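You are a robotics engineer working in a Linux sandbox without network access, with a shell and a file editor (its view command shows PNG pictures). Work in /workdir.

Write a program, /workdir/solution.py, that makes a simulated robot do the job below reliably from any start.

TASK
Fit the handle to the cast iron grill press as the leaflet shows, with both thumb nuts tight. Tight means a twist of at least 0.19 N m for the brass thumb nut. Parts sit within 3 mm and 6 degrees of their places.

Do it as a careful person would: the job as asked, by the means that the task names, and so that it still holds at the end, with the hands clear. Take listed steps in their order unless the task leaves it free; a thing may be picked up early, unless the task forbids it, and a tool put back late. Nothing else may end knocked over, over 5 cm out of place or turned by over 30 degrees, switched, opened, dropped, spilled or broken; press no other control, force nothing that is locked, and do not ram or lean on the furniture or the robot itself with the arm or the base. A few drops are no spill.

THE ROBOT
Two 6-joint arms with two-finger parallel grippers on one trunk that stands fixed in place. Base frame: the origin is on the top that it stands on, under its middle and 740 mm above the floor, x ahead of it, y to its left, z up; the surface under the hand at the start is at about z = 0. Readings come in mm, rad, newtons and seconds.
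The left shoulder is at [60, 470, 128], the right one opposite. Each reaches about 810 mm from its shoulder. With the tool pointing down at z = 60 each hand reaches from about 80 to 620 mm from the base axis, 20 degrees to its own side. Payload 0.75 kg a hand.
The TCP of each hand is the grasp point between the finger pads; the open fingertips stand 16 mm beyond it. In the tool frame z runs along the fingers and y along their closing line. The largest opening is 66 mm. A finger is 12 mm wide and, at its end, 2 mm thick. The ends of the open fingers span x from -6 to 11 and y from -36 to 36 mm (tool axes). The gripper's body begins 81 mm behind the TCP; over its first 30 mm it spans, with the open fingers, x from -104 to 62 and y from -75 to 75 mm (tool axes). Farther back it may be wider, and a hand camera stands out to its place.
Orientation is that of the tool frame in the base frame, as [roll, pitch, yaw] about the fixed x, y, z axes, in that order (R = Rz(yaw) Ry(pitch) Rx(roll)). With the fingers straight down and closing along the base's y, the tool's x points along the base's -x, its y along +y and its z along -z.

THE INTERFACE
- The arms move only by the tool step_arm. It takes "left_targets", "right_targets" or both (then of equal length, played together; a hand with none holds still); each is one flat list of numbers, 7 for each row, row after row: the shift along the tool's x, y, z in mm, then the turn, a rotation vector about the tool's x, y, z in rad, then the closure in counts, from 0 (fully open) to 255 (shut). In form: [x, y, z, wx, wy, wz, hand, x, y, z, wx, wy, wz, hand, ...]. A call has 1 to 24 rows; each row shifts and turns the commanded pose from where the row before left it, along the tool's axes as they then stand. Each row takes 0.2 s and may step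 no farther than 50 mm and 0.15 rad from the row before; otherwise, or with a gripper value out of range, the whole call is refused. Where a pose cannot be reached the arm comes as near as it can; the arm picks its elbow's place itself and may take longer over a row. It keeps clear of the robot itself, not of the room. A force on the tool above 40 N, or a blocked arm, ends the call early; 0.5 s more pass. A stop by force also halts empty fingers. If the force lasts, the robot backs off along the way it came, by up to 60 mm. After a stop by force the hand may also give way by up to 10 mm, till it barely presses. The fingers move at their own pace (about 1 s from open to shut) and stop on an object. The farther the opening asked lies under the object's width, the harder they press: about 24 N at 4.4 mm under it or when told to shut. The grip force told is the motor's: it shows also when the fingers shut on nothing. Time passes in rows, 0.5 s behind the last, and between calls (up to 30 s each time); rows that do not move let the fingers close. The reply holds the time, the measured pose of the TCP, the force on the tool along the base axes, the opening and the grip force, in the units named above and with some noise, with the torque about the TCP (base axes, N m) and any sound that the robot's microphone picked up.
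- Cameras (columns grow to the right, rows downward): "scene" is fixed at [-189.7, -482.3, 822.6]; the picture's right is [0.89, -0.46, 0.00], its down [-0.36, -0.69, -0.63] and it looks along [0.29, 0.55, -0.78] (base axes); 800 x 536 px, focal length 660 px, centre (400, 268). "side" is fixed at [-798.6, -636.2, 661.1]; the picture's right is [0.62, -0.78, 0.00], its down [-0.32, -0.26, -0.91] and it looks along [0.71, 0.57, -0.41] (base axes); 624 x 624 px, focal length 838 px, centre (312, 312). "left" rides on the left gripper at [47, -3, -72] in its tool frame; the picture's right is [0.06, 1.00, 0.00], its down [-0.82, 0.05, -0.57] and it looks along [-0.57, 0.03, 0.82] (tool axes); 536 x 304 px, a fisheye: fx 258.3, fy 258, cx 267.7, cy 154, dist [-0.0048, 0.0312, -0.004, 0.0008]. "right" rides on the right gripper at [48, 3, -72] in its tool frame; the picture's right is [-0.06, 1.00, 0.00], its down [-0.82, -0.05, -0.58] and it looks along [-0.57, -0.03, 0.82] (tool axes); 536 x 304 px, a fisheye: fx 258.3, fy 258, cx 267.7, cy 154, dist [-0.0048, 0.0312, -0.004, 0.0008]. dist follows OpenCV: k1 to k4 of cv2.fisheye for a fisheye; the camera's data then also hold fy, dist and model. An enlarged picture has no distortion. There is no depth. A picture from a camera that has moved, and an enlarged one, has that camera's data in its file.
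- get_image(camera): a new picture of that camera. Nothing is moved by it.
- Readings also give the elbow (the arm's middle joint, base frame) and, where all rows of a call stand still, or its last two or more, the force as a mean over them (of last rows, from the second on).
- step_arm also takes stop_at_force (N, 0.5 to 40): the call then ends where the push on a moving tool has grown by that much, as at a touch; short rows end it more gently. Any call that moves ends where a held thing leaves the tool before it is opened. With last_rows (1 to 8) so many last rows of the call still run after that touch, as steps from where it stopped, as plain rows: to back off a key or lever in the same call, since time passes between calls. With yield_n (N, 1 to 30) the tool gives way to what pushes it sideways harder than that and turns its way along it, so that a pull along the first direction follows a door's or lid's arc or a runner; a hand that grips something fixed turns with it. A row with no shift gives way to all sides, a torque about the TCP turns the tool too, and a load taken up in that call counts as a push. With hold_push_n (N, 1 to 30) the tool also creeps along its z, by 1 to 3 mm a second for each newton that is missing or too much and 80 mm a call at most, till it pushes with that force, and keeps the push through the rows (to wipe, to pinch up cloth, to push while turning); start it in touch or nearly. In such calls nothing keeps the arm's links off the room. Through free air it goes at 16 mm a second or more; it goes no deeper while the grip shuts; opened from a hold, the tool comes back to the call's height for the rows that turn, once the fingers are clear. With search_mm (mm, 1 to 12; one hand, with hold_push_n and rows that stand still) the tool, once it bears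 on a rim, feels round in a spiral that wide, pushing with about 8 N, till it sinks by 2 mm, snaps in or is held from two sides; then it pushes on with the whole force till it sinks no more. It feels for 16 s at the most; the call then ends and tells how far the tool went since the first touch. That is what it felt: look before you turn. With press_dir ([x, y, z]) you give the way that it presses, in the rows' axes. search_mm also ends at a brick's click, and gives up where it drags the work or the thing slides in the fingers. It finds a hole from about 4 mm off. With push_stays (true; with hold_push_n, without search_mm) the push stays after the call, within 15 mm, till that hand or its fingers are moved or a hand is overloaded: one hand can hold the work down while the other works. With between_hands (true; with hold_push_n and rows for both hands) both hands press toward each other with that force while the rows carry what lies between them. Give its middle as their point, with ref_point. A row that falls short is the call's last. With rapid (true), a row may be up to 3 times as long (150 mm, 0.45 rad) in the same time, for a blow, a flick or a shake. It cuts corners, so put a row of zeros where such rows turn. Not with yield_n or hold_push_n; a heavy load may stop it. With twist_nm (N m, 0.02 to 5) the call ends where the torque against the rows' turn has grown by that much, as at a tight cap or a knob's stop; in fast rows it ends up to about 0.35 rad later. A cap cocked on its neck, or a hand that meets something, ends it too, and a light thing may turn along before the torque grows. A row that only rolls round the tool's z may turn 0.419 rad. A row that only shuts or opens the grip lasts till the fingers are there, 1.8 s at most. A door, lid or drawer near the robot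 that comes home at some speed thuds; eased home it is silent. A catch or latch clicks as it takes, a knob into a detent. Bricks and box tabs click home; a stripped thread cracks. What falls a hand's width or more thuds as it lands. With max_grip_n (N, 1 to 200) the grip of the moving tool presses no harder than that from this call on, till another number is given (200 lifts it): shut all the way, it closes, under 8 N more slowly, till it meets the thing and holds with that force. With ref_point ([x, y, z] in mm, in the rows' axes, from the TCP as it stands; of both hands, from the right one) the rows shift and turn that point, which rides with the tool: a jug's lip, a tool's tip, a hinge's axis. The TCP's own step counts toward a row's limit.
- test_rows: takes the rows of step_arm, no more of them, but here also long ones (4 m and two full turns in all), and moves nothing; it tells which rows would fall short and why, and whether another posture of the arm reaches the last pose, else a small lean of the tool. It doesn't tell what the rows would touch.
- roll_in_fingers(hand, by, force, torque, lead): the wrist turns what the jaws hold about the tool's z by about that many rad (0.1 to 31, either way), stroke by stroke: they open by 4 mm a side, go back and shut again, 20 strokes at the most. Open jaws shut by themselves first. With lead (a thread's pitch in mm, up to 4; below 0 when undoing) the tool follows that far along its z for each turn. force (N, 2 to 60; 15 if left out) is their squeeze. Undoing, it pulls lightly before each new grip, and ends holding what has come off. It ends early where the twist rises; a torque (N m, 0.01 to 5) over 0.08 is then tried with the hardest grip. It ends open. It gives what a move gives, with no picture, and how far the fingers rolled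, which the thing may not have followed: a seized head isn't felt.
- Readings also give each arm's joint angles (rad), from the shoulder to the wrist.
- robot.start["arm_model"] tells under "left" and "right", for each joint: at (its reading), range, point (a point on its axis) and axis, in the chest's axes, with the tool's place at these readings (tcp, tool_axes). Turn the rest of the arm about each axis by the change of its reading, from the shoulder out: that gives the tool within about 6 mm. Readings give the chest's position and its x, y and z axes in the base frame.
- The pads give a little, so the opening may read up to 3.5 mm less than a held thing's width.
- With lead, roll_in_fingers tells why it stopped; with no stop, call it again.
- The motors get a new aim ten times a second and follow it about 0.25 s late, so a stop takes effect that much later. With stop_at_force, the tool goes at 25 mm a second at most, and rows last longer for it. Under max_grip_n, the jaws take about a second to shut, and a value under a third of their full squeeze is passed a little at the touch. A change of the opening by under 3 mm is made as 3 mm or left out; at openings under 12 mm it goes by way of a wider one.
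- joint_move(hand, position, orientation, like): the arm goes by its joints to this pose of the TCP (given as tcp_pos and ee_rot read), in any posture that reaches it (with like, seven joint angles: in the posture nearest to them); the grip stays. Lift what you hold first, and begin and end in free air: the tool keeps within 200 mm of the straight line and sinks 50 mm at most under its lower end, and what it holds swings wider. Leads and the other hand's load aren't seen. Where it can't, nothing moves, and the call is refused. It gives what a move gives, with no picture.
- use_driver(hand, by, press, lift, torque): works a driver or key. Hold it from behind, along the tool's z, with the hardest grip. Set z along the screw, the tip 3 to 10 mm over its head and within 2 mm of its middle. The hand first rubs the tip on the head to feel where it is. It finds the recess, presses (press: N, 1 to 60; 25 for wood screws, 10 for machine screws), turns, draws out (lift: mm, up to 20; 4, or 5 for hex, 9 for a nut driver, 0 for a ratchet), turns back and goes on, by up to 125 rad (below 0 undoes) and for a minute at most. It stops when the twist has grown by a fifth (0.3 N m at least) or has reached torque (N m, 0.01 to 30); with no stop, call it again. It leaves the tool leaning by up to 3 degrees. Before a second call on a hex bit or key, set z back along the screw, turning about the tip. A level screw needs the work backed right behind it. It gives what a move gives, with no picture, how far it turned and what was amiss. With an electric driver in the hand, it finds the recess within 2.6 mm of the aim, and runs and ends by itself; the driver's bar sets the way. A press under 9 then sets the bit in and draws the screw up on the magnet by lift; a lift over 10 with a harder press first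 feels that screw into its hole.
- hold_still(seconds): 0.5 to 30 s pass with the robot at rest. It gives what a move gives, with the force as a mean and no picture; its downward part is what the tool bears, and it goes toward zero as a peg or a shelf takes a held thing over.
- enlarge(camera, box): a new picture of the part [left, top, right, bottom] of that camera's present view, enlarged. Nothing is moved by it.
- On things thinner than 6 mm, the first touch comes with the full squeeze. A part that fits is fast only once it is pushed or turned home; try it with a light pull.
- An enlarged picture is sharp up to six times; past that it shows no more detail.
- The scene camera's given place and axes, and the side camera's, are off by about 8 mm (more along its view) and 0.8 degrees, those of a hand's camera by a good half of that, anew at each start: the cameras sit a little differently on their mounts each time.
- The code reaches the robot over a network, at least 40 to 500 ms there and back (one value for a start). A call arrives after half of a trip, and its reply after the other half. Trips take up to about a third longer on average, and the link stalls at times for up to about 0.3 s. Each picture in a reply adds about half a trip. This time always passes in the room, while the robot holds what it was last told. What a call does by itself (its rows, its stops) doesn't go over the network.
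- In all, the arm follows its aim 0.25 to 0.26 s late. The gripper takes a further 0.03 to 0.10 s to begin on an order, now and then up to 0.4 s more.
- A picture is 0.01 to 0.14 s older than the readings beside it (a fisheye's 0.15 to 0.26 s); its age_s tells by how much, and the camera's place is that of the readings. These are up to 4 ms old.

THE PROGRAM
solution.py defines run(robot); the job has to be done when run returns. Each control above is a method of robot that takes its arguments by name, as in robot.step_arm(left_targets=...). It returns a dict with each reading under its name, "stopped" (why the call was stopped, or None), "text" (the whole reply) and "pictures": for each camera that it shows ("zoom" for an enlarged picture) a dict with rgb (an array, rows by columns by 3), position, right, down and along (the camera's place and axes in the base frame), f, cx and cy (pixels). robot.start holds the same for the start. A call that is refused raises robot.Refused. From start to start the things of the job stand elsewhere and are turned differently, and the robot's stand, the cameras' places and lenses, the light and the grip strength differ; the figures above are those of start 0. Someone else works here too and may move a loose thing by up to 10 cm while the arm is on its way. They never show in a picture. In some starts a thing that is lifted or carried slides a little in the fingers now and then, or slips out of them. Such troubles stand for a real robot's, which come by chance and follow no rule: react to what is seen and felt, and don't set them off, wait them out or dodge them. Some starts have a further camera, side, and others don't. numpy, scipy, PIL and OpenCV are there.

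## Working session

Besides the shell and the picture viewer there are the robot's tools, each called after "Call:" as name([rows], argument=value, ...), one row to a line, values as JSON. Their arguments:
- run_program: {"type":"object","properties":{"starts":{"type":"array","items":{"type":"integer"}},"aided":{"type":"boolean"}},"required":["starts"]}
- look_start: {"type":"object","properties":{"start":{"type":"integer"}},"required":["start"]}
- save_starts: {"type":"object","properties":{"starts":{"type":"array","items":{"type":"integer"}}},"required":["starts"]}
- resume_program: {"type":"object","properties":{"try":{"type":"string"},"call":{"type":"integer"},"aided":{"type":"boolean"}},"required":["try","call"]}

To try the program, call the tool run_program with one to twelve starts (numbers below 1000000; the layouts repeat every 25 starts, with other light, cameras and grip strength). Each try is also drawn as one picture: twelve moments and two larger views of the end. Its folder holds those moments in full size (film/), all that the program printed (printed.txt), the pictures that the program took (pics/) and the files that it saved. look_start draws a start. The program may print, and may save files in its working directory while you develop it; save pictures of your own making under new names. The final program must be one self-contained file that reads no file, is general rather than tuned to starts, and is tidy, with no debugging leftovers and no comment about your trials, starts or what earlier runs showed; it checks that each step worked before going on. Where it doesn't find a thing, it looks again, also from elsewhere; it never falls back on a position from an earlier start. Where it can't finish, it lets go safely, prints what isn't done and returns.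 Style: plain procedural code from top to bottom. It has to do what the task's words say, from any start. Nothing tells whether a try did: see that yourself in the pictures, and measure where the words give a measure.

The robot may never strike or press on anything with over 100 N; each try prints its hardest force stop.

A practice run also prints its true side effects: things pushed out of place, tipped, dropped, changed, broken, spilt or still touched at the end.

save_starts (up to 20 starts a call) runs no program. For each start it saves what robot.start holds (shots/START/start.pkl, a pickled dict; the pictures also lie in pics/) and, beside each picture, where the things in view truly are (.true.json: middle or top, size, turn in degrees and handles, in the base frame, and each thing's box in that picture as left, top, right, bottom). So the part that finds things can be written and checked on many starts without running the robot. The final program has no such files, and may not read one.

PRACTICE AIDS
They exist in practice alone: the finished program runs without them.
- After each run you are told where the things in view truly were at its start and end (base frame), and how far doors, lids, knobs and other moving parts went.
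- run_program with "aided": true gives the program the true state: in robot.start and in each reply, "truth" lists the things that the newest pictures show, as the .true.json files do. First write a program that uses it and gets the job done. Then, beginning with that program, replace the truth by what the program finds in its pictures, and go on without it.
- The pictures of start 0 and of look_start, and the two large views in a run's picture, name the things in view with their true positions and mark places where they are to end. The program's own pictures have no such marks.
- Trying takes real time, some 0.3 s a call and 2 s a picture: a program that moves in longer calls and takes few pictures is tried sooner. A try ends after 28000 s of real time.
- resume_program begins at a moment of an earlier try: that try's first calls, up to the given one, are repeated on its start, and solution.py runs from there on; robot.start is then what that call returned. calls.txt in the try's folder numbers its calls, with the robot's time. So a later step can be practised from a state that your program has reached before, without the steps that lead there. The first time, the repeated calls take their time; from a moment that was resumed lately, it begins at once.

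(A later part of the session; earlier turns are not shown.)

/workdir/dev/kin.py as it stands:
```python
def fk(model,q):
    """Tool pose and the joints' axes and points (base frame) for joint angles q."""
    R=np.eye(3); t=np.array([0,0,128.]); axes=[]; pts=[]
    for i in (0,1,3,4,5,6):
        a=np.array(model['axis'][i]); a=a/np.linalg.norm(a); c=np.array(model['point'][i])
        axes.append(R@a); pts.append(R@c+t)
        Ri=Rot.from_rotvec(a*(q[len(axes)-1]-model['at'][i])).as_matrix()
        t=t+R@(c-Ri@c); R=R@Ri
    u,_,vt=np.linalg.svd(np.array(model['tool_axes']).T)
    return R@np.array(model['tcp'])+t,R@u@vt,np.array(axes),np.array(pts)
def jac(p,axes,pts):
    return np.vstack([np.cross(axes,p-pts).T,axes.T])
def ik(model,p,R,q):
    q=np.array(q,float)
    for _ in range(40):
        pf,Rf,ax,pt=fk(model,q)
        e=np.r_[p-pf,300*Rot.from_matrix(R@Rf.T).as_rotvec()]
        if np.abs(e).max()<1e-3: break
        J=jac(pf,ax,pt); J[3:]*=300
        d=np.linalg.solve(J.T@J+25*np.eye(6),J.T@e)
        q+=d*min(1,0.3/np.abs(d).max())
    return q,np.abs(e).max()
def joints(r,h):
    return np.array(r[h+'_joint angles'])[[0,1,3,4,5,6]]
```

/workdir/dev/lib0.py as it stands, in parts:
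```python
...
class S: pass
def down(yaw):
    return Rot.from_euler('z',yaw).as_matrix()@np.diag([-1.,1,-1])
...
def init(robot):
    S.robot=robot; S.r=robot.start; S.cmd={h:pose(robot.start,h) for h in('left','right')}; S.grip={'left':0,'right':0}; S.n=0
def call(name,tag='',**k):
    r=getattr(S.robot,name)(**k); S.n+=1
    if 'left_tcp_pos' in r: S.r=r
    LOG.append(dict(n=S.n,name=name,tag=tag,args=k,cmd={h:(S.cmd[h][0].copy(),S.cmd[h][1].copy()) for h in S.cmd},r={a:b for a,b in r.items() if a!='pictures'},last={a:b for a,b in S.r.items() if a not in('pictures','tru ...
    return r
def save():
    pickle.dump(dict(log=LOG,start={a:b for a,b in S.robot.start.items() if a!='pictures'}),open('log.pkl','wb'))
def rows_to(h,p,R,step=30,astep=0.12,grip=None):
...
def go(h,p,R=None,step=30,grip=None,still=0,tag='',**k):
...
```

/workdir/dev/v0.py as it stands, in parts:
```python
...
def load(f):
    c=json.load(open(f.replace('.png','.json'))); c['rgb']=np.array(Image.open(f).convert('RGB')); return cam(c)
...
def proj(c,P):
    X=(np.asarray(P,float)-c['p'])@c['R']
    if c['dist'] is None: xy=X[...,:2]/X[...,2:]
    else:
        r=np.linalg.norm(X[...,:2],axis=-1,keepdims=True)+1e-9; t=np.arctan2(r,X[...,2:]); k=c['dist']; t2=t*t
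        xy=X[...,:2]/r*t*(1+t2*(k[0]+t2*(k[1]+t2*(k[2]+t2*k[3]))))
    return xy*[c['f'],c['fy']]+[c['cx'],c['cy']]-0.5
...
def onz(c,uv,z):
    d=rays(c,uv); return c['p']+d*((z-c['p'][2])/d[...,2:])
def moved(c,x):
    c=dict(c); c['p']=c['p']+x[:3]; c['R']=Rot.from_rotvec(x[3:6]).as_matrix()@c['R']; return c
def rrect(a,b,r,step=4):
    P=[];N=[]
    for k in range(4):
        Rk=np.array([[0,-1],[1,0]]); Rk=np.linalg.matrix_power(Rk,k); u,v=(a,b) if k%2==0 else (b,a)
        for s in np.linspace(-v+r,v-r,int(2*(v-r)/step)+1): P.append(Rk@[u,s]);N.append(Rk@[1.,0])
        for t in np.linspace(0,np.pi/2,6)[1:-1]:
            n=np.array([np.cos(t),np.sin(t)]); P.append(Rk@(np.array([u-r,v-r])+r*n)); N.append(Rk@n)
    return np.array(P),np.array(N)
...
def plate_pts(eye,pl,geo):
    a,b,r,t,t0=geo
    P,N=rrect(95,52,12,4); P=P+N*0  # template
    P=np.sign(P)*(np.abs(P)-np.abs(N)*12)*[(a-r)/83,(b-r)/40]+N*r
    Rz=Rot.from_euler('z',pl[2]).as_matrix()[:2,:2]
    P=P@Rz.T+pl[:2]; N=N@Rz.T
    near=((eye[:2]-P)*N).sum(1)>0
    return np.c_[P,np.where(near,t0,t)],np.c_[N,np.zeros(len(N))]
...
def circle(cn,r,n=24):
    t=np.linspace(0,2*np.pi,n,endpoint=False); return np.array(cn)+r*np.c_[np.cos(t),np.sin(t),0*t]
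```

```bash
cd /workdir; cat > dev/a5.py <<'E'
exec(open('dev/v0.py').read())
out=pickle.load(open('dev/calib1.pkl','rb'))
pl=np.array([263,-32,np.radians(91)]); geo=np.array([95,51.9,13.9,7,0.])
def read(e,h): return np.array(e[h+'_tcp_pos']),Rot.from_euler('xyz',e[h+'_ee_rot']).as_matrix()
for key,(M,D) in out.items():
    h=key[1]; D=[d for d in D if d['rms']<0.2 and d['n']>80]
    rows=[]
    for d in D:
        e=d['e']['last']; q=joints(e,h); p,R,ax,pts=fk(M,q); pr,Rr=read(e,h)
        c=d['c']; J=jac(c['p'],ax,pts); m=d['m']
        P=plate_pts(moved(c,d['x'])['p'],pl,geo)[0][m['idx']]
        f=lambda x:((proj(moved(c,x),P)-m['q'])*m['n']).sum(1)
        H=np.array([(f(d['x']+dx)-f(d['x']-dx))/2/dx.sum() for dx in np.diag([.1,.1,.1,1e-3,1e-3,1e-3])]).T
        Lw=np.linalg.qr(H)[1]/np.sqrt(len(H))
        mount=np.zeros((6,6)); mount[:3,:3]=R; mount[3:,3:]=R
        qm,_=ik(M,pr,Rr,q); qc,_=ik(M,*d['e']['cmd'][h],q); 
        g=np.array([0,0,-1.]); com=pts[4]+R[:,2]*90
        t2=ax[1]@np.cross(pts[2]-pts[1],g)/300; t2b=ax[1]@np.cross(pts[4]-pts[2],g)/300
        t4=ax[3]@np.cross(com-pts[3],g)/100; t5=ax[4]@np.cross(com-pts[4],g)/100
        # plate shift
        ps=np.zeros((6,3)); ps[0,0]=ps[1,1]=1; ps[:3,2]=np.cross([0,0,1],c['p']-[263,-32,0]); ps[5,2]=1
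        rows.append(dict(L=Lw,x=d['x'],base=np.c_[J*np.pi/180,mount*[1,1,1,.01745,.01745,.01745]],grav=np.c_[J[:,1]*t2,J[:,1]*t2b,J[:,2]*t2b,J[:,3]*t4,J[:,4]*t5]*np.pi/180,
            err=J*(qc-qm),sgn=J*np.tanh((qc-qm)/0.002)*np.pi/180,lin=J*(q-[1.15,.4,1.2,0,1.5,1.2])*np.pi/180,ps=ps*[1,1,.01745],c=c,dq=qc-qm))
    print(key)
    for terms in (['base'],['base','ps'],['base','grav'],['base','err'],['base','sgn'],['base','lin'],['base','grav','sgn','ps']):
        A=[np.concatenate([r[t] for t in terms],1) for r in rows]
        AA=np.concatenate([r['L']@a for r,a in zip(rows,A)]); b=np.concatenate([r['L']@r['x'] for r in rows])
        z=np.linalg.solve(AA.T@AA+np.eye(AA.shape[1])*1e-3,AA.T@b)
        res=np.array([r['x']-a@z for r,a in zip(rows,A)])
        at=np.array([x[:3]+np.cross(x[3:],[263,-32,5]-r['c']['p']) for x,r in zip(res,rows)])
        print('  ',terms,'px',round(np.sqrt(((b-AA@z)**2).sum()/len(rows)),3),'at plate',at.std(0),'dq',z[:6],'extra',z[12:])
    print('   dq spread',np.degrees(np.percentile([r['dq'] for r in rows],[5,50,95],axis=0)).ravel())
E
python3 dev/a5.py
```

```text
('008_start17', 'left')
   ['base'] px 0.255 at plate [0.24 0.23 0.29] dq [-1.18  0.47 -0.22  2.38  0.95  1.76] extra []
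   ['base', 'ps'] px 0.195 at plate [0.19 0.21 0.33] dq [-1.22  0.29 -0.01  2.48  0.74  1.41] extra [-0.07  0.65 -0.48]
   ['base', 'grav'] px 0.244 at plate [0.26 0.23 0.34] dq [-1.14 -0.21  0.57  2.32  0.86  1.23] extra [ 0.19  0.24 -0.58  0.35  0.11]
   ['base', 'err'] px 0.238 at plate [0.24 0.24 0.28] dq [-1.14  0.46 -0.24  2.28  0.97  2.27] extra [ 0.06 -0.02 -0.01  0.09 -0.01 -0.06]
   ['base', 'sgn'] px 0.234 at plate [0.24 0.23 0.29] dq [-1.13  0.45 -0.19  1.26  0.93  2.67] extra [ 0.01  0.01  0.02  1.05  0.01 -0.03]
   ['base', 'lin'] px 0.216 at plate [0.22 0.24 0.29] dq [-1.16  0.31 -0.38  2.32  1.23  0.94] extra [ 0.46  0.26  0.17  0.01 -0.07 -0.03]
   ['base', 'grav', 'sgn', 'ps'] px 0.169 at plate [0.17 0.21 0.3 ] dq [-1.23 -0.51  0.17  1.45  0.84  2.22] extra [-0.1   0.68 -0.32  0.48  0.51  0.    0.    0.01  1.03  0.01  0.01 -0.33  1.31 -0.53]
   dq spread [-0.47 -1.29 -1.54  0.25 -0.48 -0.71 -0.04 -0.41 -0.1   0.46  0.08 -0.26  0.15  0.86  0.82  0.65  0.72  0.44]
('008_start17', 'right')
   ['base'] px 0.402 at plate [0.31 0.55 0.39] dq [ 1.64  0.28  0.77 -2.56 -3.03 -0.55] extra []
   ['base', 'ps'] px 0.282 at plate [0.27 0.29 0.26] dq [ 1.77  0.62  0.28 -2.77 -2.95  2.12] extra [-1.18 -1.82 -0.83]
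   ['base', 'grav'] px 0.371 at plate [0.32 0.5  0.31] dq [ 1.65  1.03  0.27 -2.57 -3.09  0.9 ] extra [ 0.3  -1.54  0.79  0.81  0.4 ]
   ['base', 'err'] px 0.359 at plate [0.3  0.46 0.41] dq [ 1.62  0.19  0.89 -2.63 -3.13 -2.15] extra [ 0.02 -0.01 -0.01  0.14 -0.04  0.36]
   ['base', 'sgn'] px 0.394 at plate [0.32 0.53 0.39] dq [ 1.65  0.24  0.83 -2.59 -3.09 -0.41] extra [-0.    0.   -0.01  0.01 -0.01  0.11]
   ['base', 'lin'] px 0.333 at plate [0.32 0.42 0.29] dq [ 1.66 -0.37  0.86 -2.6  -2.84  1.8 ] extra [ 0.52  0.26  0.01 -0.56 -0.35  0.07]
   ['base', 'grav', 'sgn', 'ps'] px 0.254 at plate [0.26 0.25 0.33] dq [ 1.74  0.53  0.26 -2.75 -2.84  1.2 ] extra [-0.3   0.28 -0.32  0.25  0.3  -0.01 -0.   -0.   -0.01 -0.01 -0.01 -1.87 -3.29 -0.91]
   dq spread [-0.76 -1.51 -0.74  0.13 -0.65 -0.99 -0.09 -0.37  0.13  0.53 -0.22 -0.41  0.22  0.41  1.27  0.95  0.3   0.22]
('008_start42', 'left')
   ['base'] px 0.293 at plate [0.28 0.29 0.32] dq [-1.15  0.3   0.02  2.17  0.75  1.42] extra []
   ['base', 'ps'] px 0.245 at plate [0.27 0.19 0.3 ] dq [-1.19  0.25  0.07  2.26  0.69  2.11] extra [ 0.07  0.33 -0.55]
   ['base', 'grav'] px 0.287 at plate [0.28 0.27 0.33] dq [-1.15 -1.55  1.82  2.17  0.81  1.55] extra [ 0.03  1.69 -1.81  0.27  0.18]
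   ['base', 'err'] px 0.27 at plate [0.27 0.28 0.33] dq [-1.17  0.31 -0.03  2.16  0.79  1.96] extra [ 0.04 -0.02 -0.02  0.09  0.04  0.12]
   ['base', 'sgn'] px 0.284 at plate [0.28 0.28 0.34] dq [-1.17  0.29  0.    2.14  0.77  1.14] extra [ 0.   -0.01 -0.01  0.06  0.02  0.05]
   ['base', 'lin'] px 0.252 at plate [0.19 0.31 0.26] dq [-1.16  0.42 -0.42  2.16  1.19  0.83] extra [ 0.41  0.45  0.41  0.08  0.12 -0.  ]
   ['base', 'grav', 'sgn', 'ps'] px 0.213 at plate [0.26 0.19 0.36] dq [-1.19 -1.38  1.47  2.08  0.73  1.88] extra [-0.21  1.81 -1.73  0.1   0.28  0.   -0.01 -0.01  0.17 -0.    0.02 -0.59  1.96 -0.62]
   dq spread [-0.51 -1.27 -0.94  0.21 -0.42 -0.67 -0.22 -0.55  0.05  0.38 -0.02 -0.12  0.15  0.49  0.94  0.61  0.35  0.39]
('008_start42', 'right')
   ['base'] px 0.498 at plate [0.42 0.49 0.5 ] dq [ 1.55  0.15  0.76 -2.65 -3.21  1.58] extra []
   ['base', 'ps'] px 0.343 at plate [0.3  0.23 0.36] dq [ 1.71  0.54  0.34 -2.95 -3.3   3.11] extra [-1.37 -2.22 -0.89]
   ['base', 'grav'] px 0.43 at plate [0.35 0.42 0.43] dq [ 1.57  1.3   0.97 -2.66 -3.39  1.27] extra [ 0.28 -2.05  0.21  1.32  0.28]
   ['base', 'err'] px 0.461 at plate [0.39 0.44 0.51] dq [ 1.52  0.07  0.85 -2.8  -3.27  0.14] extra [0.04 0.03 0.05 0.23 0.05 0.3 ]
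   ['base', 'sgn'] px 0.49 at plate [0.4  0.48 0.52] dq [ 1.53  0.12  0.81 -1.3  -3.25  1.08] extra [ 0.   -0.01  0.   -1.33  0.01  0.11]
   ['base', 'lin'] px 0.401 at plate [0.35 0.41 0.47] dq [ 1.6  -0.56  1.31 -2.73 -3.51  2.27] extra [ 0.61  0.15  0.01 -0.35 -0.01  0.05]
   ['base', 'grav', 'sgn', 'ps'] px 0.275 at plate [0.29 0.19 0.5 ] dq [ 1.74  0.44 -0.02 -1.47 -3.38  2.2 ] extra [-0.68  0.76 -0.06 -0.07 -0.13  0.   -0.    0.01 -1.54  0.01 -0.04 -2.46 -4.54 -0.96]
   dq spread [-0.59 -1.66 -1.06  0.56 -0.49 -0.88 -0.18 -0.59  0.16  0.8   0.13 -0.38  0.16  0.19  0.81  1.01  0.46  0.27]
```

```bash
cd /workdir; cat > dev/e4.py <<'E'
def goq(h,M,qs,tag=''):
    rows=[]
    for q in qs:
        p,R,_,_=fk(M,q); rows+=rows_to(h,p,R,step=49); S.cmd[h]=(p,R)
    r=call('step_arm',tag,**{h+'_targets':[float(v) for row in rows for v in row]})
    if 'reach' in r['text']: print(r['text'][-200:])
def run(robot):
    init(robot)
    go('left',[280,420,260],down(0))
    h='right'; M=robot.start['arm_model'][h]
    go(h,[230,-30,200],down(0)); go(h,[230,-30,130],down(0),tag='down')
    for k in range(3): call('hold_still','still',seconds=2)
    q0,_=ik(M,*S.cmd[h],joints(S.r,h))
    for j in (0,1,2,4):
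        q=q0.copy()
        for s in [1]*8+[-1]*14+[1]*6:
            q=q.copy(); q[j]+=s*np.radians(0.12 if j==0 else 0.25); goq(h,M,[q],'j%d'%j)
    # dither
    band=np.radians([.4,1,1.2,.4,.6,.6]); rng=np.random.default_rng(0)
    for k in range(12):
        q=q0+rng.normal(0,1,6)*np.radians([.2,.3,.4,.3,.3,.3])
        amp=(1.6,1.3,1.0,0.8,0.6,0.4)
        rep_=1+k%3
        goq(h,M,[q+band*a*(-1)**i for i,a in enumerate(amp) for _ in range(rep_)]+[q],'dither%d'%rep_)
        call('hold_still','still',seconds=1)
    save()
E
cat dev/lib0.py dev/kin.py dev/e4.py > solution.py
```

```text
(no output)
```

Call:
run_program(starts=[17])

```text
start 17: the program ran to its end; ended at 215 s after 142 calls; force stops 0; side effects: none; picture: runs/009_start17/film.png
truly, at the start (base frame, mm): grill press plate middle [263.0, -32.0, 44.0], turned 91.0 degrees; wooden press handle middle [302.0, 168.0, 15.0], turned -92.0 degrees; steel standoff middle [185.0, 103.0, 22.0], turned -46.0 degrees; steel standoff middle [206.0, 229.0, 22.0], turned 56.0 degrees; brass thumb nut middle [302.0, -219.0, 12.0], turned -136.0 degrees; brass thumb nut middle [250.0, -249.0, 12.0], turned -100.0 degrees; grill press leaflet middle [479.0, -163.0, 133.0], turned -100.0 degrees; press handle tray middle [238.0, 186.0, 7.0], turned -90.0 degrees; press nut tray middle [235.0, -265.0, 7.0], turned -90.0 degrees
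truly, at the end (base frame, mm): grill press plate middle [263.0, -32.0, 44.0], turned 91.0 degrees; wooden press handle middle [302.0, 168.0, 15.0], turned -92.0 degrees; steel standoff middle [185.0, 103.0, 22.0], turned -46.0 degrees; steel standoff middle [206.0, 229.0, 22.0], turned 56.0 degrees; brass thumb nut middle [302.0, -219.0, 12.0], turned -136.0 degrees; brass thumb nut middle [250.0, -249.0, 12.0], turned -100.0 degrees; press handle tray middle [238.0, 186.0, 7.0], turned -90.0 degrees; press nut tray middle [235.0, -265.0, 7.0], turned -90.0 degrees; grill press leaflet middle [479.0, -163.0, 133.0], turned -100.0 degrees
```

```bash
cd /workdir; cat > dev/a6.py <<'E'
exec(open('dev/v0.py').read())
import sys
def read(e,h): return np.array(e[h+'_tcp_pos']),Rot.from_euler('xyz',e[h+'_ee_rot']).as_matrix()
L=pickle.load(open(sorted(glob.glob('runs/*/log.pkl'))[-1],'rb')); h='right'; M=L['start']['arm_model'][h]
QC=[];QM=[];tags=[]
for e in L['log'][2:]:
    q=joints(e['last'],h); qm,_=ik(M,*read(e['last'],h),q); qc,_=ik(M,*e['cmd'][h],q); QC.append(np.degrees(qc));QM.append(np.degrees(qm));tags.append(e['tag'])
QC=np.array(QC);QM=np.array(QM)
im=np.full((900,1500,3),255,np.uint8)
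for j in range(6):
    for Q,col in((QC,(255,0,0)),(QM,(0,0,255))):
        pts=np.c_[np.arange(len(Q))*10+20,75+150*j-(Q[:,j]-QC[0,j])*(80 if j==0 else 35)].astype(np.int32)
        cv2.polylines(im,[pts],False,col,1,cv2.LINE_AA)
        for p in pts: cv2.circle(im,tuple(int(v) for v in p),2,col,-1)
    cv2.line(im,(0,150*j),(1500,150*j),(180,180,180))
Image.fromarray(im).save('/tmp/a.png')
for t,c,m in list(zip(tags,QC,QM))[-24::2]: print(t,m-c)
E
python3 dev/a6.py
```

```text
dither1 [-0.04  0.74 -0.96 -0.39  0.43  0.03]
dither2 [ 0.25  0.57 -0.72 -0.56  0.5   0.45]
dither3 [ 0.12  0.7  -0.88 -0.51  0.54  0.35]
dither1 [ 0.06  0.18 -0.19 -0.25  0.35  0.1 ]
dither2 [-0.12  0.22 -0.31 -0.34  0.16  0.  ]
dither3 [-0.15  0.5   0.13 -0.34 -0.1  -0.16]
dither1 [-0.02  0.71 -0.38 -0.46 -0.21  0.18]
dither2 [-0.43  0.31  0.1  -0.37  0.02 -0.35]
dither3 [-0.27  0.49 -0.22 -0.41  0.04 -0.06]
dither1 [-0.21  0.37 -0.34 -0.43  0.29  0.14]
dither2 [ 0.1   0.65 -0.47 -0.45  0.11  0.4 ]
dither3 [-0.08  0.58 -0.31 -0.43  0.28  0.13]
```

View /tmp/a.png

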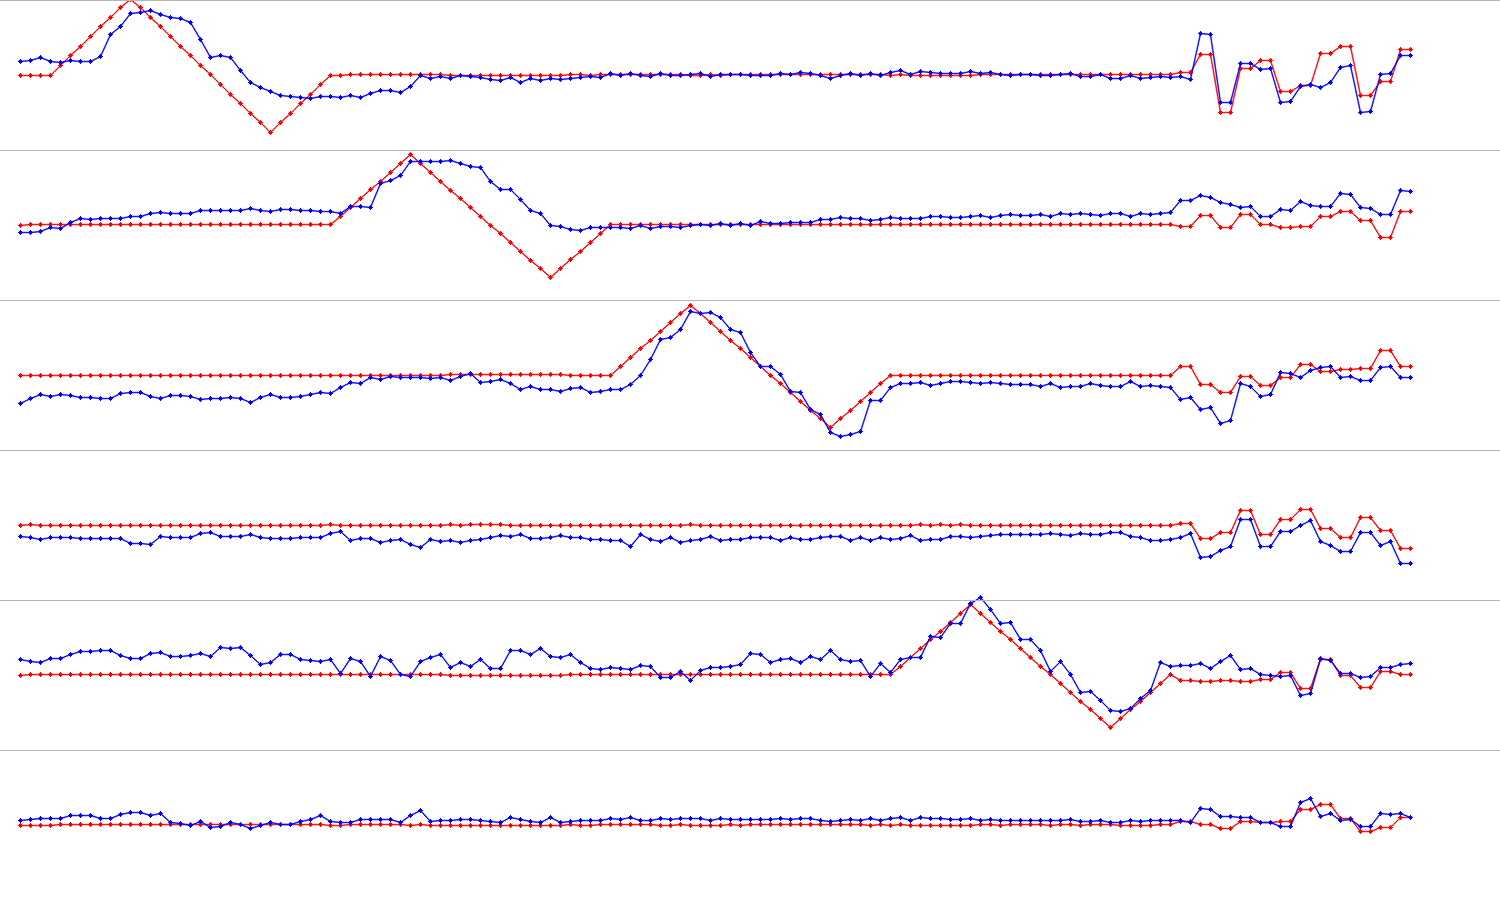

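```bash
cd /workdir; cat > dev/truths.py <<'E'
import json,glob,numpy as np
def truths(s):
    T={}
    for k in (s%25,s%25+25):
        for f in glob.glob(f'/workdir/shots/{k}/pics/*.true.json'):
            for t in json.load(open(f))['things']: T[(t['name'],tuple(t['centre']))]=t
    return list(T.values())
E
cat > dev/a7.py <<'E'
exec(open('dev/v0.py').read())
from truths import truths
c=load('runs/003_start19/pics/001_zoom.png')
a,b,t=onz(c,(151,318),0),onz(c,(556,527),0),onz(c,(254,22),265); print(a,b,t,np.linalg.norm(a-b),np.linalg.norm(a-t),(a+b)/2, np.array([378,-91])-96.5*np.array([np.cos(np.radians(11)),np.sin(np.radians(11))]))
for s in range(25):
    T=truths(s); g=lambda n:[t for t in T if t['name']==n]
    if not g('grill press leaflet'): print(s,'no leaflet');continue
    lf=g('grill press leaflet')[0]; pl=g('grill press plate')[0]
    a=np.radians(lf['yaw']+90); n=np.array([np.cos(a),np.sin(a)]); d=n@lf['centre'][:2]-96.5
    P,_=rrect(95,52,14); w=np.radians(pl['yaw']); R=Rot.from_euler('z',w).as_matrix()[:2,:2]; ce=np.array(pl['centre'][:2]); P=P@R.T+ce
    room=(d-(P@n).max())/n[0]
    st=np.array([ce+k*48*R[:,0] for k in(-1,1)]); st=st[np.argsort(-st[:,1])]
    needR=60+(470+st[:,1])*.2375-st[:,0]; needL=60+(470-st[:,1])*.2375-st[:,0]
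    print(s,'plate',ce,pl['yaw'],'leaf yaw',lf['yaw'],'room %.0f'%room,'need right arm',needR.round(),'left arm',needL.round(),'centre left %.0f'%needL.mean())
E
python3 dev/a7.py
```

```text
[243.77  98.49  -0.  ] [ 324.8  -315.12    0.  ] [388.79 125.84 265.  ] 421.4702211322824 303.3227834855537 [ 284.28 -108.31   -0.  ] [ 283.27 -109.41]
0 plate [167. -26.] -88.0 leaf yaw -100.0 room 53 need right arm [ 12. -15.] left arm [ 1. 21.] centre left 11
1 plate [193. -34.] -93.0 leaf yaw -87.0 room 33 need right arm [-21. -38.] left arm [-27.   1.] centre left -13
2 plate [137. -47.] -89.0 leaf yaw -95.0 room 80 need right arm [36. 11.] left arm [35. 56.] centre left 46
3 plate [137. -65.] -80.0 leaf yaw -87.0 room 66 need right arm [39. -0.] left arm [47. 53.] centre left 50
4 plate [118. -16.] -91.0 leaf yaw -94.0 room 60 need right arm [60. 39.] left arm [45. 70.] centre left 57
5 plate [142.  24.] -91.0 leaf yaw -87.0 room 83 need right arm [46. 25.] left arm [12. 36.] centre left 24
6 plate [131. -61.] -84.0 leaf yaw -93.0 room 62 need right arm [42. 10.] left arm [49. 61.] centre left 55
7 plate [165. -45.] -65.0 leaf yaw -94.0 room 46 need right arm [ 27. -35.] left arm [27.  7.] centre left 17
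8 plate [148. -47.] -106.0 leaf yaw -91.0 room 26 need right arm [10. 15.] left arm [11. 59.] centre left 35
9 plate [167. -32.] -95.0 leaf yaw -85.0 room 41 need right arm [  4. -10.] left arm [-3. 28.] centre left 12
10 plate [179. -51.] -79.0 leaf yaw -82.0 room 41 need right arm [  1. -40.] left arm [3. 7.] centre left 5
11 plate [138. -72.] -97.0 leaf yaw -85.0 room 73 need right arm [22. 11.] left arm [34. 68.] centre left 51
12 plate [208. -57.] -71.0 leaf yaw -89.0 room 60 need right arm [-24. -76.] left arm [-18. -28.] centre left -23
13 plate [144. -50.] -86.0 leaf yaw -88.0 room 72 need right arm [30.  1.] left arm [31. 48.] centre left 39
14 plate [175. -40.] -119.0 leaf yaw -91.0 room 34 need right arm [-26.   0.] left arm [-27.  39.] centre left 6
15 plate [140. -68.] -80.0 leaf yaw -89.0 room 77 need right arm [35. -4.] left arm [45. 51.] centre left 48
16 plate [177. -34.] -80.0 leaf yaw -85.0 room 67 need right arm [  6. -33.] left arm [-0.  6.] centre left 3
17 plate [263. -32.] 91.0 leaf yaw -100.0 room 73 need right arm [ -87. -111.] left arm [-94. -73.] centre left -84
18 plate [147. -53.] -113.0 leaf yaw -84.0 room 55 need right arm [ 4. 20.] left arm [ 8. 66.] centre left 37
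19 plate [131. -44.] -101.0 leaf yaw -79.0 room 59 need right arm [32. 28.] left arm [31. 71.] centre left 51
20 no leaflet
21 plate [138.  -9.] 84.0 leaf yaw -93.0 room 37 need right arm [38. 25.] left arm [19. 52.] centre left 36
22 plate [146. -53.] -84.0 leaf yaw -85.0 room 91 need right arm [29. -3.] left arm [32. 45.] centre left 38
23 plate [185. -58.] 71.0 leaf yaw -89.0 room 30 need right arm [-32. -22.] left arm [-26.  27.] centre left 0
24 plate [174. -55.] -119.0 leaf yaw -88.0 room 32 need right arm [-29.  -2.] left arm [-23.  44.] centre left 11
```

```bash
mkdir -p /workdir/src; cd /workdir; cat > src/00_head.py <<'E'
"""Fit the handle to the cast iron grill press: standoffs, handle, thumb nuts.

Lengths are in mm, angles in rad, places in the base frame. A pose is a 4 x 4 matrix.
"""
from types import SimpleNamespace

import cv2
import numpy as np
from scipy import ndimage
from scipy.spatial.transform import Rotation

HANDS = ("left", "right")
SIDE = {"left": 1, "right": -1}
UP = np.array([0.0, 0.0, 1.0])
DEG = np.pi / 180

# The parts.
PLATE_HALF, PLATE_CORNER, PLATE_TOP = (95.0, 51.9), 13.9, 7.0
STUD_APART, STUD_TOP, BOSS_TOP = 48.0, 86.0, 12.0

# The arms.
JOINTS = [0, 1, 3, 4, 5, 6]
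WAIST_LIMIT = 1.335  # the robot refuses to swing an arm farther inward
FRICTION = np.array([0.30, 0.70, 0.65, 0.40, 0.35, 0.45]) * DEG  # how far a moving joint trails
DROOP = np.array([0.0, -0.55, 0.30, 0.0, -0.10, 0.0]) * DEG  # command less reading, at rest
OPEN = 66.0

S = SimpleNamespace()  # all that is known about the robot and the table


E
cat > src/10_geometry.py <<'E'
# ---------------------------------------------------------------- geometry

def turn(vector):
    return cv2.Rodrigues(np.asarray(vector, float))[0]


def turn_vector(matrix):
    return Rotation.from_matrix(matrix).as_rotvec()


def pose(position=(0, 0, 0), rotation=np.eye(3)):
    result = np.eye(4)
    result[:3, :3], result[:3, 3] = rotation, position
    return result


def inverse(T):
    return pose(-T[:3, :3].T @ T[:3, 3], T[:3, :3].T)


def apply(T, points):
    return np.asarray(points, float) @ T[:3, :3].T + T[:3, 3]


def shifted(T, by):
    return pose(T[:3, 3] + by, T[:3, :3])


def unit(vectors):
    return vectors / (np.linalg.norm(vectors, axis=-1, keepdims=True) + 1e-12)


def from_axes(position, axes):
    u, _, vt = np.linalg.svd(np.array(axes, float).T)
    return pose(position, u @ vt)


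def flat_pose(x, y, yaw, z=0.0):
    return pose((x, y, z), turn(UP * yaw))


def pointing(yaw, lean=0.0):
    """The tool pointing down; a lean takes the wrist away from the camera's side."""
    return turn(UP * yaw) @ turn([0, lean, 0]) @ np.diag([-1.0, 1.0, -1.0])


def rounded_outline(half, corner, spacing=4.0):
    """Points and outward normals round a rectangle with rounded corners, at z = 0."""
    points, normals = [], []
    for k in range(4):
        R = turn(UP * k * np.pi / 2)
        a, b = half[k % 2], half[1 - k % 2]
        for s in np.linspace(corner - b, b - corner, int(2 * (b - corner) / spacing) + 1):
            points.append(R @ [a, s, 0])
            normals.append(R[:, 0])
        for angle in np.linspace(0, np.pi / 2, int(corner / 3) + 2)[1:-1]:
            n = np.array([np.cos(angle), np.sin(angle), 0])
            points.append(R @ ([a - corner, b - corner, 0] + corner * n))
            normals.append(R @ n)
    return np.array(points), np.array(normals)


E
cat > src/20_arm.py <<'E'
# ---------------------------------------------------------------- the arms' model

# A hand's calibration: joint offsets, shift and turn of its camera on the tool,
# shift of its shoulder, and the sag of four joints under their weight.
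OFFSET, MOUNT, SHOULDER, SAG = slice(0, 6), slice(6, 12), slice(12, 15), slice(15, 19)
CALIBRATION_SPREAD = np.r_[np.array([2, 1, 1.5, 3, 3, 3]) * DEG, 6, 4, 7, [0.5 * DEG] * 3,
                           [1.5] * 3, np.array([0.4, 0.5, 0.4, 0.4]) * DEG]
SLOT = {"left": slice(0, 19), "right": slice(19, 38)}
PLATE = slice(38, 41)


def forward(hand, q):
    """The tool's pose at these joint angles, with each joint's axis and a point on it."""
    arm = S.arm[hand]
    R, t, axes, points = np.eye(3), S.chest, [], []
    for axis, point, angle in zip(arm.axes, arm.points, q - arm.rest):
        axes.append(R @ axis)
        points.append(R @ point + t)
        step = turn(axis * angle)
        t, R = t + R @ (point - step @ point), R @ step
    return pose(t, R) @ arm.tool, np.array(axes), np.array(points)


def jacobian(hand, q, point):
    _, axes, points = forward(hand, q)
    return np.vstack([np.cross(axes, point - points).T, axes.T])


def true_pose(hand, q, state=None):
    """Where the tool really is when the joints read q."""
    c = (S.state if state is None else state)[SLOT[hand]]
    T, axes, points = forward(hand, q)
    arms = np.array([(points[4] - points[1]) / 500, (points[4] - points[2]) / 300, T[:3, 2], T[:3, 2]])
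    sag = np.r_[0, c[SAG] * (axes[1:5] * np.cross(UP, arms)).sum(1), 0]
    return shifted(forward(hand, q + c[OFFSET] + sag)[0], c[SHOULDER])


def solve_joints(hand, target, q, true=True):
    """Joint readings that bring the tool to the target, starting from q; and what is left over."""
    weight = np.array([1, 1, 1, 300, 300, 300])
    for _ in range(30):
        T = true_pose(hand, q) if true else forward(hand, q)[0]
        error = weight * np.r_[target[:3, 3] - T[:3, 3], turn_vector(target[:3, :3] @ T[:3, :3].T)]
        if np.abs(error).max() < 0.01:
            break
        J = weight[:, None] * jacobian(hand, q, T[:3, 3])
        step = np.linalg.solve(J.T @ J + 30 * np.eye(6), J.T @ error)
        q = q + step * min(1, 0.4 / np.abs(step).max())
    return q, np.abs(error).max()


def read_pose(hand):
    rotation = Rotation.from_euler("xyz", S.reply[hand + "_ee_rot"]).as_matrix()
    return pose(S.reply[hand + "_tcp_pos"], rotation)


def joints_now(hand):
    rough = np.array(S.reply[hand + "_joint angles"])[JOINTS]
    return solve_joints(hand, read_pose(hand), rough, true=False)[0]


def tool_now(hand):
    return true_pose(hand, joints_now(hand))


def joints_for(hand, target):
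    """Joint readings for a true pose, in the elbow-up posture."""
    wrist = target[:3, 3] - 200 * target[:3, 2] - S.arm[hand].points[0]
    bearing = np.arctan2(wrist[1], wrist[0])
    q = np.array([bearing * S.arm[hand].axes[0][2], 0.1, 1.4, 0, 1.6, 0])
    T, axes, _ = forward(hand, q)
    q[5] = np.arctan2(np.cross(T[:3, 1], target[:3, 1]) @ axes[5], T[:3, 1] @ target[:3, 1])
    q, error = solve_joints(hand, target, q)
    q[5] = (q[5] + np.pi) % (2 * np.pi) - np.pi
    return q, error


def reach_margin(hand, target):
    """About how many mm the arm has to spare at this pose; below zero it can't get there."""
    q, error = joints_for(hand, target)
    if error > 0.1:
        return -50.0 - error
    low, high = S.arm[hand].limits.T
    wrist = forward(hand, q)[2][4] - S.arm[hand].points[0] - S.chest
    radius = np.hypot(*wrist[:2])
    return min((WAIST_LIMIT - FRICTION[0] - q[0]) * radius, (q[2] - 0.45) * 100, radius - 130,
               200 * (np.minimum(q - low, high - q).min() - 0.04))


def begin(robot):
    S.robot, S.reply = robot, robot.start
    S.chest = np.array([0, 0, robot.start["chest position"][2]])
    S.arm, S.command, S.grip, S.mount = {}, {}, {}, {}
    for hand in HANDS:
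        model = robot.start["arm_model"][hand]
        pick = {key: np.array(model[key], float)[JOINTS] for key in ("axis", "point", "at", "range")}
        S.arm[hand] = SimpleNamespace(axes=unit(pick["axis"]), points=pick["point"], rest=pick["at"],
                                      limits=pick["range"], tool=from_axes(model["tcp"], model["tool_axes"]))
        S.command[hand] = forward(hand, pick["at"])[0]
        S.mount[hand] = inverse(S.command[hand]) @ given_pose(robot.start["pictures"][hand])
        S.grip[hand] = 0
    S.state = np.zeros(41)
    S.spread = np.diag(np.r_[CALIBRATION_SPREAD, CALIBRATION_SPREAD, 15, 15, 0.1] ** 2)
    S.last_look = {hand: S.arm[hand].rest for hand in HANDS}


# ---------------------------------------------------------------- moving

def call(name, **arguments):
    reply = getattr(S.robot, name)(**arguments)
    if "left_tcp_pos" in reply:
        S.reply = reply
    return reply


def resync(hand):
    """After a call that went its own way, take the command to be where the arm stands."""
    S.command[hand] = forward(hand, joints_now(hand) + DROOP)[0]


def send(hand, commands, **options):
    """Play commanded joint angles, a row or more for each. False if the arm stopped or fell short."""
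    rows, last = [], S.command[hand]
    for q in commands:
        T = forward(hand, np.r_[min(q[0], WAIST_LIMIT), q[1:]])[0]
        way, spin = T[:3, 3] - last[:3, 3], turn_vector(last[:3, :3].T @ T[:3, :3])
        count = int(max(np.linalg.norm(way) / 48, np.linalg.norm(spin) / 0.145)) + 1
        for k in range(count):
            R = last[:3, :3] @ turn(spin * k / count)
            rows += [*(R.T @ way / count), *(spin / count), S.grip[hand]]
        last = T
    S.command[hand] = last
    for first in range(0, len(rows), 7 * 24):
        reply = call("step_arm", **{hand + "_targets": [float(v) for v in rows[first:first + 7 * 24]]}, **options)
        if reply["stopped"] or "out of reach" in reply["text"]:
            resync(hand)
            return False
    return True


def move(hand, *targets, pace=30.0, **options):
    """Take the tool along straight lines through true poses, pace mm a row, leading each joint by its friction."""
    q = joints_now(hand)
    start, commands = true_pose(hand, q), []
    lead = np.zeros(6)
    for target in targets:
        first, last = q, joints_for(hand, target)[0]
        count = int(max(np.linalg.norm(target[:3, 3] - start[:3, 3]) / pace,
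                        np.abs(last - first).max() / min(0.13, pace / 150))) + 1
        for s in np.arange(1, count + 1) / count:
            blend = first + s * (last - first)
            between = pose(start[:3, 3] + s * (target[:3, 3] - start[:3, 3]), true_pose(hand, blend)[:3, :3])
            after, error = solve_joints(hand, between, blend)
            after = blend if error > 0.1 else after
            lead = np.clip(lead + 3 * (after - q), -FRICTION, FRICTION)
            commands.append(after + DROOP + lead)
            q = after
        start = target
    return send(hand, commands + [commands[-1], q + DROOP], **options)


def set_fingers(hand, gap, rows=1):
    S.grip[hand] = int(round(255 * (1 - gap / OPEN)))
    return call("step_arm", **{hand + "_targets": [0, 0, 0, 0, 0, 0, S.grip[hand]] * rows})


def settle(hand, target, point=(0, 0, 0), sideways=0.5, height=2.0, tilt=1.0 * DEG, twist=1.0 * DEG, tries=14):
    """Nudge single joints through their friction till a point of the tool is where the target pose puts it."""
    scale = np.array([sideways, sideways, height, tilt, tilt, twist])
    goal, extra = apply(target, point), np.zeros(6)
    for attempt in range(tries + 1):
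        q = joints_now(hand)
        T = true_pose(hand, q)
        error = np.r_[goal - apply(T, point), turn_vector(target[:3, :3] @ T[:3, :3].T)] / scale
        worst = max(np.hypot(*error[:2]), abs(error[2]), np.hypot(*error[3:5]), abs(error[5]))
        if worst < 1 or attempt == tries:
            return worst < 1
        J = jacobian(hand, q, apply(T, point)) / scale[:, None]
        best = np.inf, None
        for choice in range(1, 64):
            used = np.array([choice >> j & 1 for j in range(6)], bool)
            step = np.zeros(6)
            step[used] = np.linalg.lstsq(J[:, used], error, rcond=None)[0]
            cost = ((error - J @ step) ** 2).sum() + ((J[:, used] * 0.2 * FRICTION[used]) ** 2).sum()
            if cost < best[0] and q[0] + step[0] < max(q[0] + 1e-6, WAIST_LIMIT - FRICTION[0]):
                best = cost, step
        step = best[1]
        push = np.sign(step) * (FRICTION + np.maximum(extra * np.sign(step), -0.6 * FRICTION))
        send(hand, [q + step + DROOP + push] * 2 + [q + step + DROOP])
        extra += 0.6 * (q + step - joints_now(hand)) * (step != 0)
        extra = np.clip(extra, -FRICTION, FRICTION)


E
cat > src/30_pictures.py <<'E'
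# ---------------------------------------------------------------- pictures

def given_pose(picture):
    return from_axes(picture["position"], [picture["right"], picture["down"], picture["along"]])


def make_view(picture, hand=None):
    view = SimpleNamespace(rgb=picture["rgb"].astype(np.float32), hand=hand, pose=given_pose(picture),
                           focal=np.array([picture["f"], picture.get("fy", picture["f"])]),
                           centre=np.array([picture["cx"], picture["cy"]]) - 0.5, dist=picture.get("dist"))
    view.log = np.log(cv2.GaussianBlur(view.rgb, (0, 0), 0.8) + 15)
    if hand:
        rough = np.array(S.reply[hand + "_joint angles"])[JOINTS]
        view.q = solve_joints(hand, view.pose @ inverse(S.mount[hand]), rough, true=False)[0]
        view.gap = S.reply[hand + "_finger_gap"]
        view.pose = camera_pose(view, S.state)
    return view


def take(camera, box=None):
    """A new picture, or an enlarged part of one."""
    if box is None:
        picture = call("get_image", camera=camera)["pictures"][camera]
    else:
        picture = call("enlarge", camera=camera, box=[int(v) for v in box])["pictures"]["zoom"]
    return make_view(picture, camera if camera in HANDS else None)


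def camera_on_tool(hand, state):
    error = state[SLOT[hand]][MOUNT]
    return pose(S.mount[hand][:3, 3] + error[:3], turn(error[3:]) @ S.mount[hand][:3, :3])


def camera_pose(view, state):
    return true_pose(view.hand, view.q, state) @ camera_on_tool(view.hand, state)


def pixels(view, points):
    """Where points, given in the camera's own frame, show in the picture."""
    off = np.hypot(points[..., 0], points[..., 1])[..., None] + 1e-9
    if view.dist is None:
        size = off / np.maximum(points[..., 2:], 1e-3)
    else:
        angle = np.minimum(np.arctan2(off, points[..., 2:]), 1.6)
        size = angle * np.polyval([*view.dist[::-1], 1], angle ** 2)
    return points[..., :2] / off * size * view.focal + view.centre


def project(view, points):
    return pixels(view, apply(inverse(view.pose), points))


def sample(image, uv):
    """The image's values at these pixels; NaN outside it."""
    flat = np.clip(uv, -9999, 9999).astype(np.float32).reshape(-1, uv.shape[-2], 2)
    values = cv2.remap(image, flat, None, cv2.INTER_LINEAR, borderValue=[np.nan] * 4)
    return values.reshape(uv.shape[:-1] + image.shape[2:])


def find_edges(image, uv, normals, reach, least):
    """The offsets along the normals at which the image rises most steeply, and which of them count."""
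    steps = np.arange(-reach - 3, reach + 3.1, 0.5)
    profile = sample(image, uv[:, None] + normals[:, None] * steps[:, None])
    seen = np.isfinite(profile).reshape(len(uv), -1).all(1)
    linear = np.nan_to_num(np.exp(profile))
    slope, rise = linear[:, 6:-2] - linear[:, 2:-6], np.nan_to_num(profile[:, 8:] - profile[:, :-8])
    if image.ndim == 3:
        slope, rise = np.linalg.norm(slope, axis=2), np.linalg.norm(rise, axis=2) / np.sqrt(3)
    steps = steps[4:-4]
    peak = np.zeros(slope.shape, bool)
    peak[:, 1:-1] = (slope[:, 1:-1] >= slope[:, :-2]) & (slope[:, 1:-1] > slope[:, 2:])
    merit = np.minimum(rise, 5 * least) * (peak & (rise > least)) * np.exp(-(steps / reach) ** 2)
    k, i = np.clip(merit.argmax(1), 1, len(steps) - 2), np.arange(len(uv))
    a, b, c = slope[i, k - 1], slope[i, k], slope[i, k + 1]
    offsets = steps[k] + 0.25 * np.clip((a - c) / (a - 2 * b + c - 1e-9), -1, 1)
    return offsets, seen & (merit[i, k] > 0), seen


def fit_edges(view, image, model, start, spread, reaches, least, noise=1.0, guess=None):
    """Fit a model's edges to the picture.

    model(x) gives edge points in the camera's frame, the same points moved a little along the
    edge's normal, and which of them can be seen. Start and spread are the prior belief in x.
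    Returns x, its new spread, and the share and number of visible points that lie on an edge.
    """
    x = np.array(start if guess is None else guess, float)
    sigma = np.sqrt(np.diag(spread))
    prior = np.linalg.inv(spread / np.outer(sigma, sigma))
    for reach in reaches:
        points, beside, along, visible = model(x)
        uv = pixels(view, points)
        normals = unit(pixels(view, along) - uv)[:, ::-1] * [1, -1]
        normals *= np.sign((normals * (pixels(view, beside) - uv)).sum(1, keepdims=True))
        offsets, found, seen = find_edges(image, uv, normals, reach, least)
        found, seen = found & visible, seen & visible
        J = np.array([((pixels(view, model(x + 1e-3 * d)[0]) - uv) * normals).sum(1) / 1e-3
                      for d in np.diag(sigma)]).T
        step, width = np.zeros(len(x)), max(0.6, reach / 3)
        for softness in (3, 2, 1, 1, 1):
            weight = found / (1 + ((offsets - J @ step) / (width * softness)) ** 2) ** 2
            weight = weight / max(noise, width) ** 2
            information = J.T @ (J * weight[:, None]) + prior
            step = np.linalg.solve(information, J.T @ (weight * offsets) + prior @ ((start - x) / sigma))
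        x = x + step * sigma
    good = found & (np.abs(offsets - J @ step) < 1.2 * noise)
    return x, np.linalg.inv(information) * np.outer(sigma, sigma), good.sum() / max(seen.sum(), 1), good.sum()


def prism_edges(T, outline, top, bottom=0.0):
    """The silhouette of an upright prism whose pose in the camera's frame is T."""
    points, normals = outline
    near = ((inverse(T)[:3, 3] - points) * normals).sum(1) > 0
    points = points + UP * np.where(near, bottom, top)[:, None]
    return apply(T, points), apply(T, points + 0.3 * normals), apply(T, points + 0.3 * np.cross(UP, normals))


E
cat > dev/log.py <<'E'


# ---------------------------------------------------------------- development only
import pickle, time
np.set_printoptions(precision=2,suppress=True,linewidth=170)
LOG=[]; NOTES=open('notes.txt','w')
def note(*a): print('[%d %.0fs]'%(len(LOG),S.reply['time_s']),*a,file=NOTES,flush=True)
_call=call
def call(name,**k):
    r=_call(name,**k)
    LOG.append(dict(n=len(LOG)+1,name=name,args=k,cmd={h:S.command[h].copy() for h in HANDS},state=S.state.copy(),r={a:b for a,b in r.items() if a!='pictures'},last={a:b for a,b in S.reply.items() if a not in('pictures','truth')}))
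    if 'truth' in r: S.truth=r['truth']
    extra=[l for l in r['text'].split('\n') if not l.startswith(('time_s','left_','right_','chest')) and 'joints allow' not in l and l!='taken' and 'times; it has' not in l and name!='test_rows']
    if extra or r['stopped']: note('   <%s>'%name,extra,r['stopped'])
    return r
def save():
    pickle.dump(dict(log=LOG,start={a:b for a,b in S.robot.start.items() if a!='pictures'},mount=S.mount,state=S.state),open('log.pkl','wb'))
def truth(name,things=None):
    return [t for t in (things or S.robot.start['truth']) if name in t['name'] and 'tray' not in t['name']]
E
cat > dev/e5.py <<'E'
PLATE_OUTLINE=rounded_outline(PLATE_HALF,PLATE_CORNER)
def see_plate(view,first=False):
    hand=view.hand
    idx=np.arange(41)[SLOT[hand]][OFFSET]
    S.spread[idx,idx]+=(0.002**2)*np.abs(view.q-S.last_look[hand]).sum(); S.last_look[hand]=view.q
    def model(x):
        T=inverse(camera_pose(view,x))@flat_pose(*x[PLATE])
        return (*prism_edges(T,PLATE_OUTLINE,PLATE_TOP),np.ones(len(PLATE_OUTLINE[0]),bool))
    g=view.log.mean(2); guess=S.state.copy()
    if first:
        rng=np.random.default_rng(0); best=-1e9
        L=np.linalg.cholesky(S.spread)
        for k in range(3000):
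            x=S.state+L@rng.normal(size=41)*1.2
            P,Q,_,_=model(x); d=sample(g,pixels(view,P+(Q-P)*14))-sample(g,pixels(view,P-(Q-P)*14))
            s=np.nansum(np.clip(d,-.3,.6))
            if s>best: best,guess=s,x
    x,P,share,n=fit_edges(view,g,model,S.state,S.spread,(12,8,5,3,2,2) if first else (8,5,3,2,2),0.25,1.0,guess)
    note('plate',hand,round(share,2),n,'dq',x[SLOT[hand]][:6]/DEG,'mount',x[SLOT[hand]][6:9],'plate',x[38:40],round(x[40]/DEG,2))
    if share>0.5 and n>40: S.state,S.spread=x,P
    view.pose=camera_pose(view,S.state)
def calib(hand):
    sg=SIDE[hand]; px,py=S.state[38:40]
    for k,(yaw,lean,d) in enumerate([(50,30,190),(0,25,170),(-50,10,170),(90,35,150),(130,20,150),(20,15,130),(-100,0,150)]):
        R=pointing(sg*yaw*DEG,lean*DEG); T=pose(np.array([px,py,0])+R@[25,0,-d],R)
        while reach_margin(hand,T)<5: T=shifted(T,[5,3*sg,0])
        move(hand,T); see_plate(take(hand),k==0)
def run(robot):
    begin(robot); t=truth('plate')[0]; S.state[PLATE]=t['centre'][0],t['centre'][1],t['yaw']*DEG
    for h in HANDS: move(h,pose([260,SIDE[h]*420,250],pointing(0)))
    for h in HANDS:
        sg=SIDE[h]
        move(h,pose([230,sg*150,200],pointing(0))); calib(h)
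        move(h,pose([230,sg*150,200],pointing(0)),pose([260,sg*420,150],pointing(0,15*DEG)))
        for gap in (66,45,24,12):
            set_fingers(h,gap,2); take(h,[148,40,388,280]); take(h)
        set_fingers(h,66)
        for name,zt in ((('standoff',12),('handle',12)) if h=='left' else (('nut',4),)):
            t=truth(name)[0]; c=np.array(t['centre']); top=t['foot_top_z'][1]
            for lean in ((0,20) if name!='nut' else (0,)):
                yaw=(t['yaw']%180)*DEG if name=='handle' else 0
                R=pointing(yaw,lean*DEG); p=np.array([c[0],c[1],top+(4 if name!='standoff' else -3)])
                T=pose(p,R); move(h,shifted(T,[0,0,70])); take(h,[188,0,348,160])
                set_fingers(h,t['size'][1]+14)
                move(h,shifted(T,[0,0,25])); n0=len(LOG); ok=settle(h,shifted(T,[0,0,25]),sideways=.7); note('settle',ok,len(LOG)-n0)
                take(h,[208,20,328,140])
                move(h,T,pace=6); note('at grasp err',tool_now(h)[:3,3]-p);  n0=len(LOG); ok=settle(h,T,sideways=.7); note('settle',ok,len(LOG)-n0)
                set_fingers(h,0,3); note('gripped',S.reply[h+'_finger_gap'],S.reply[h+'_grasp_force'],tool_now(h)[:3,3]-p)
                move(h,shifted(T,[0,0,60]),pace=10); take(h,[208,50,328,170] if name!='handle' else [118,0,418,300]); take(h)
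                note('held',[(q['centre'],q['tilt']) for q in truth(name,S.truth)],'expected',apply(tool_now(h)@inverse(T),c))
                move(h,T,pace=8); set_fingers(h,t['size'][1]+14,2); move(h,shifted(T,[0,0,60]),pace=10); set_fingers(h,66)
        move(h,pose([260,SIDE[h]*420,250],pointing(0)))
    save()
E
cat > dev/mk.sh <<'E'
#!/bin/bash
# usage: mk.sh experiment.py  -> solution.py with logging
cd /workdir; cat src/[0-9]*.py dev/log.py "$@" > solution.py; python3 -m py_compile solution.py && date
E
chmod +x dev/mk.sh; dev/mk.sh dev/e5.py
```

```text
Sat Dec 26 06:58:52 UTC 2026
```

Call:
run_program(starts=[17,16], aided=true)

```text
start 17: the simulator could not run this start; take another

start 16: the simulator could not run this start; take another
```

```bash
cd /workdir; cat runs/010_start17/notes.txt runs/010_start16/notes.txt | cut -c1-200
```

```text
[5 14s] plate left 1.0 115 dq [-0.76  0.06  0.16  1.87  1.12  1.63] mount [ 0.11 -0.25 -1.17] plate [258.72 -31.46] 90.0
[5 14s] plate left 0.95 122 dq [ 0.17 -0.13 -0.37  1.15 -1.98 -0.62] mount [-0.04  0.06  0.93] plate [178.85 -32.93] -81.33
```

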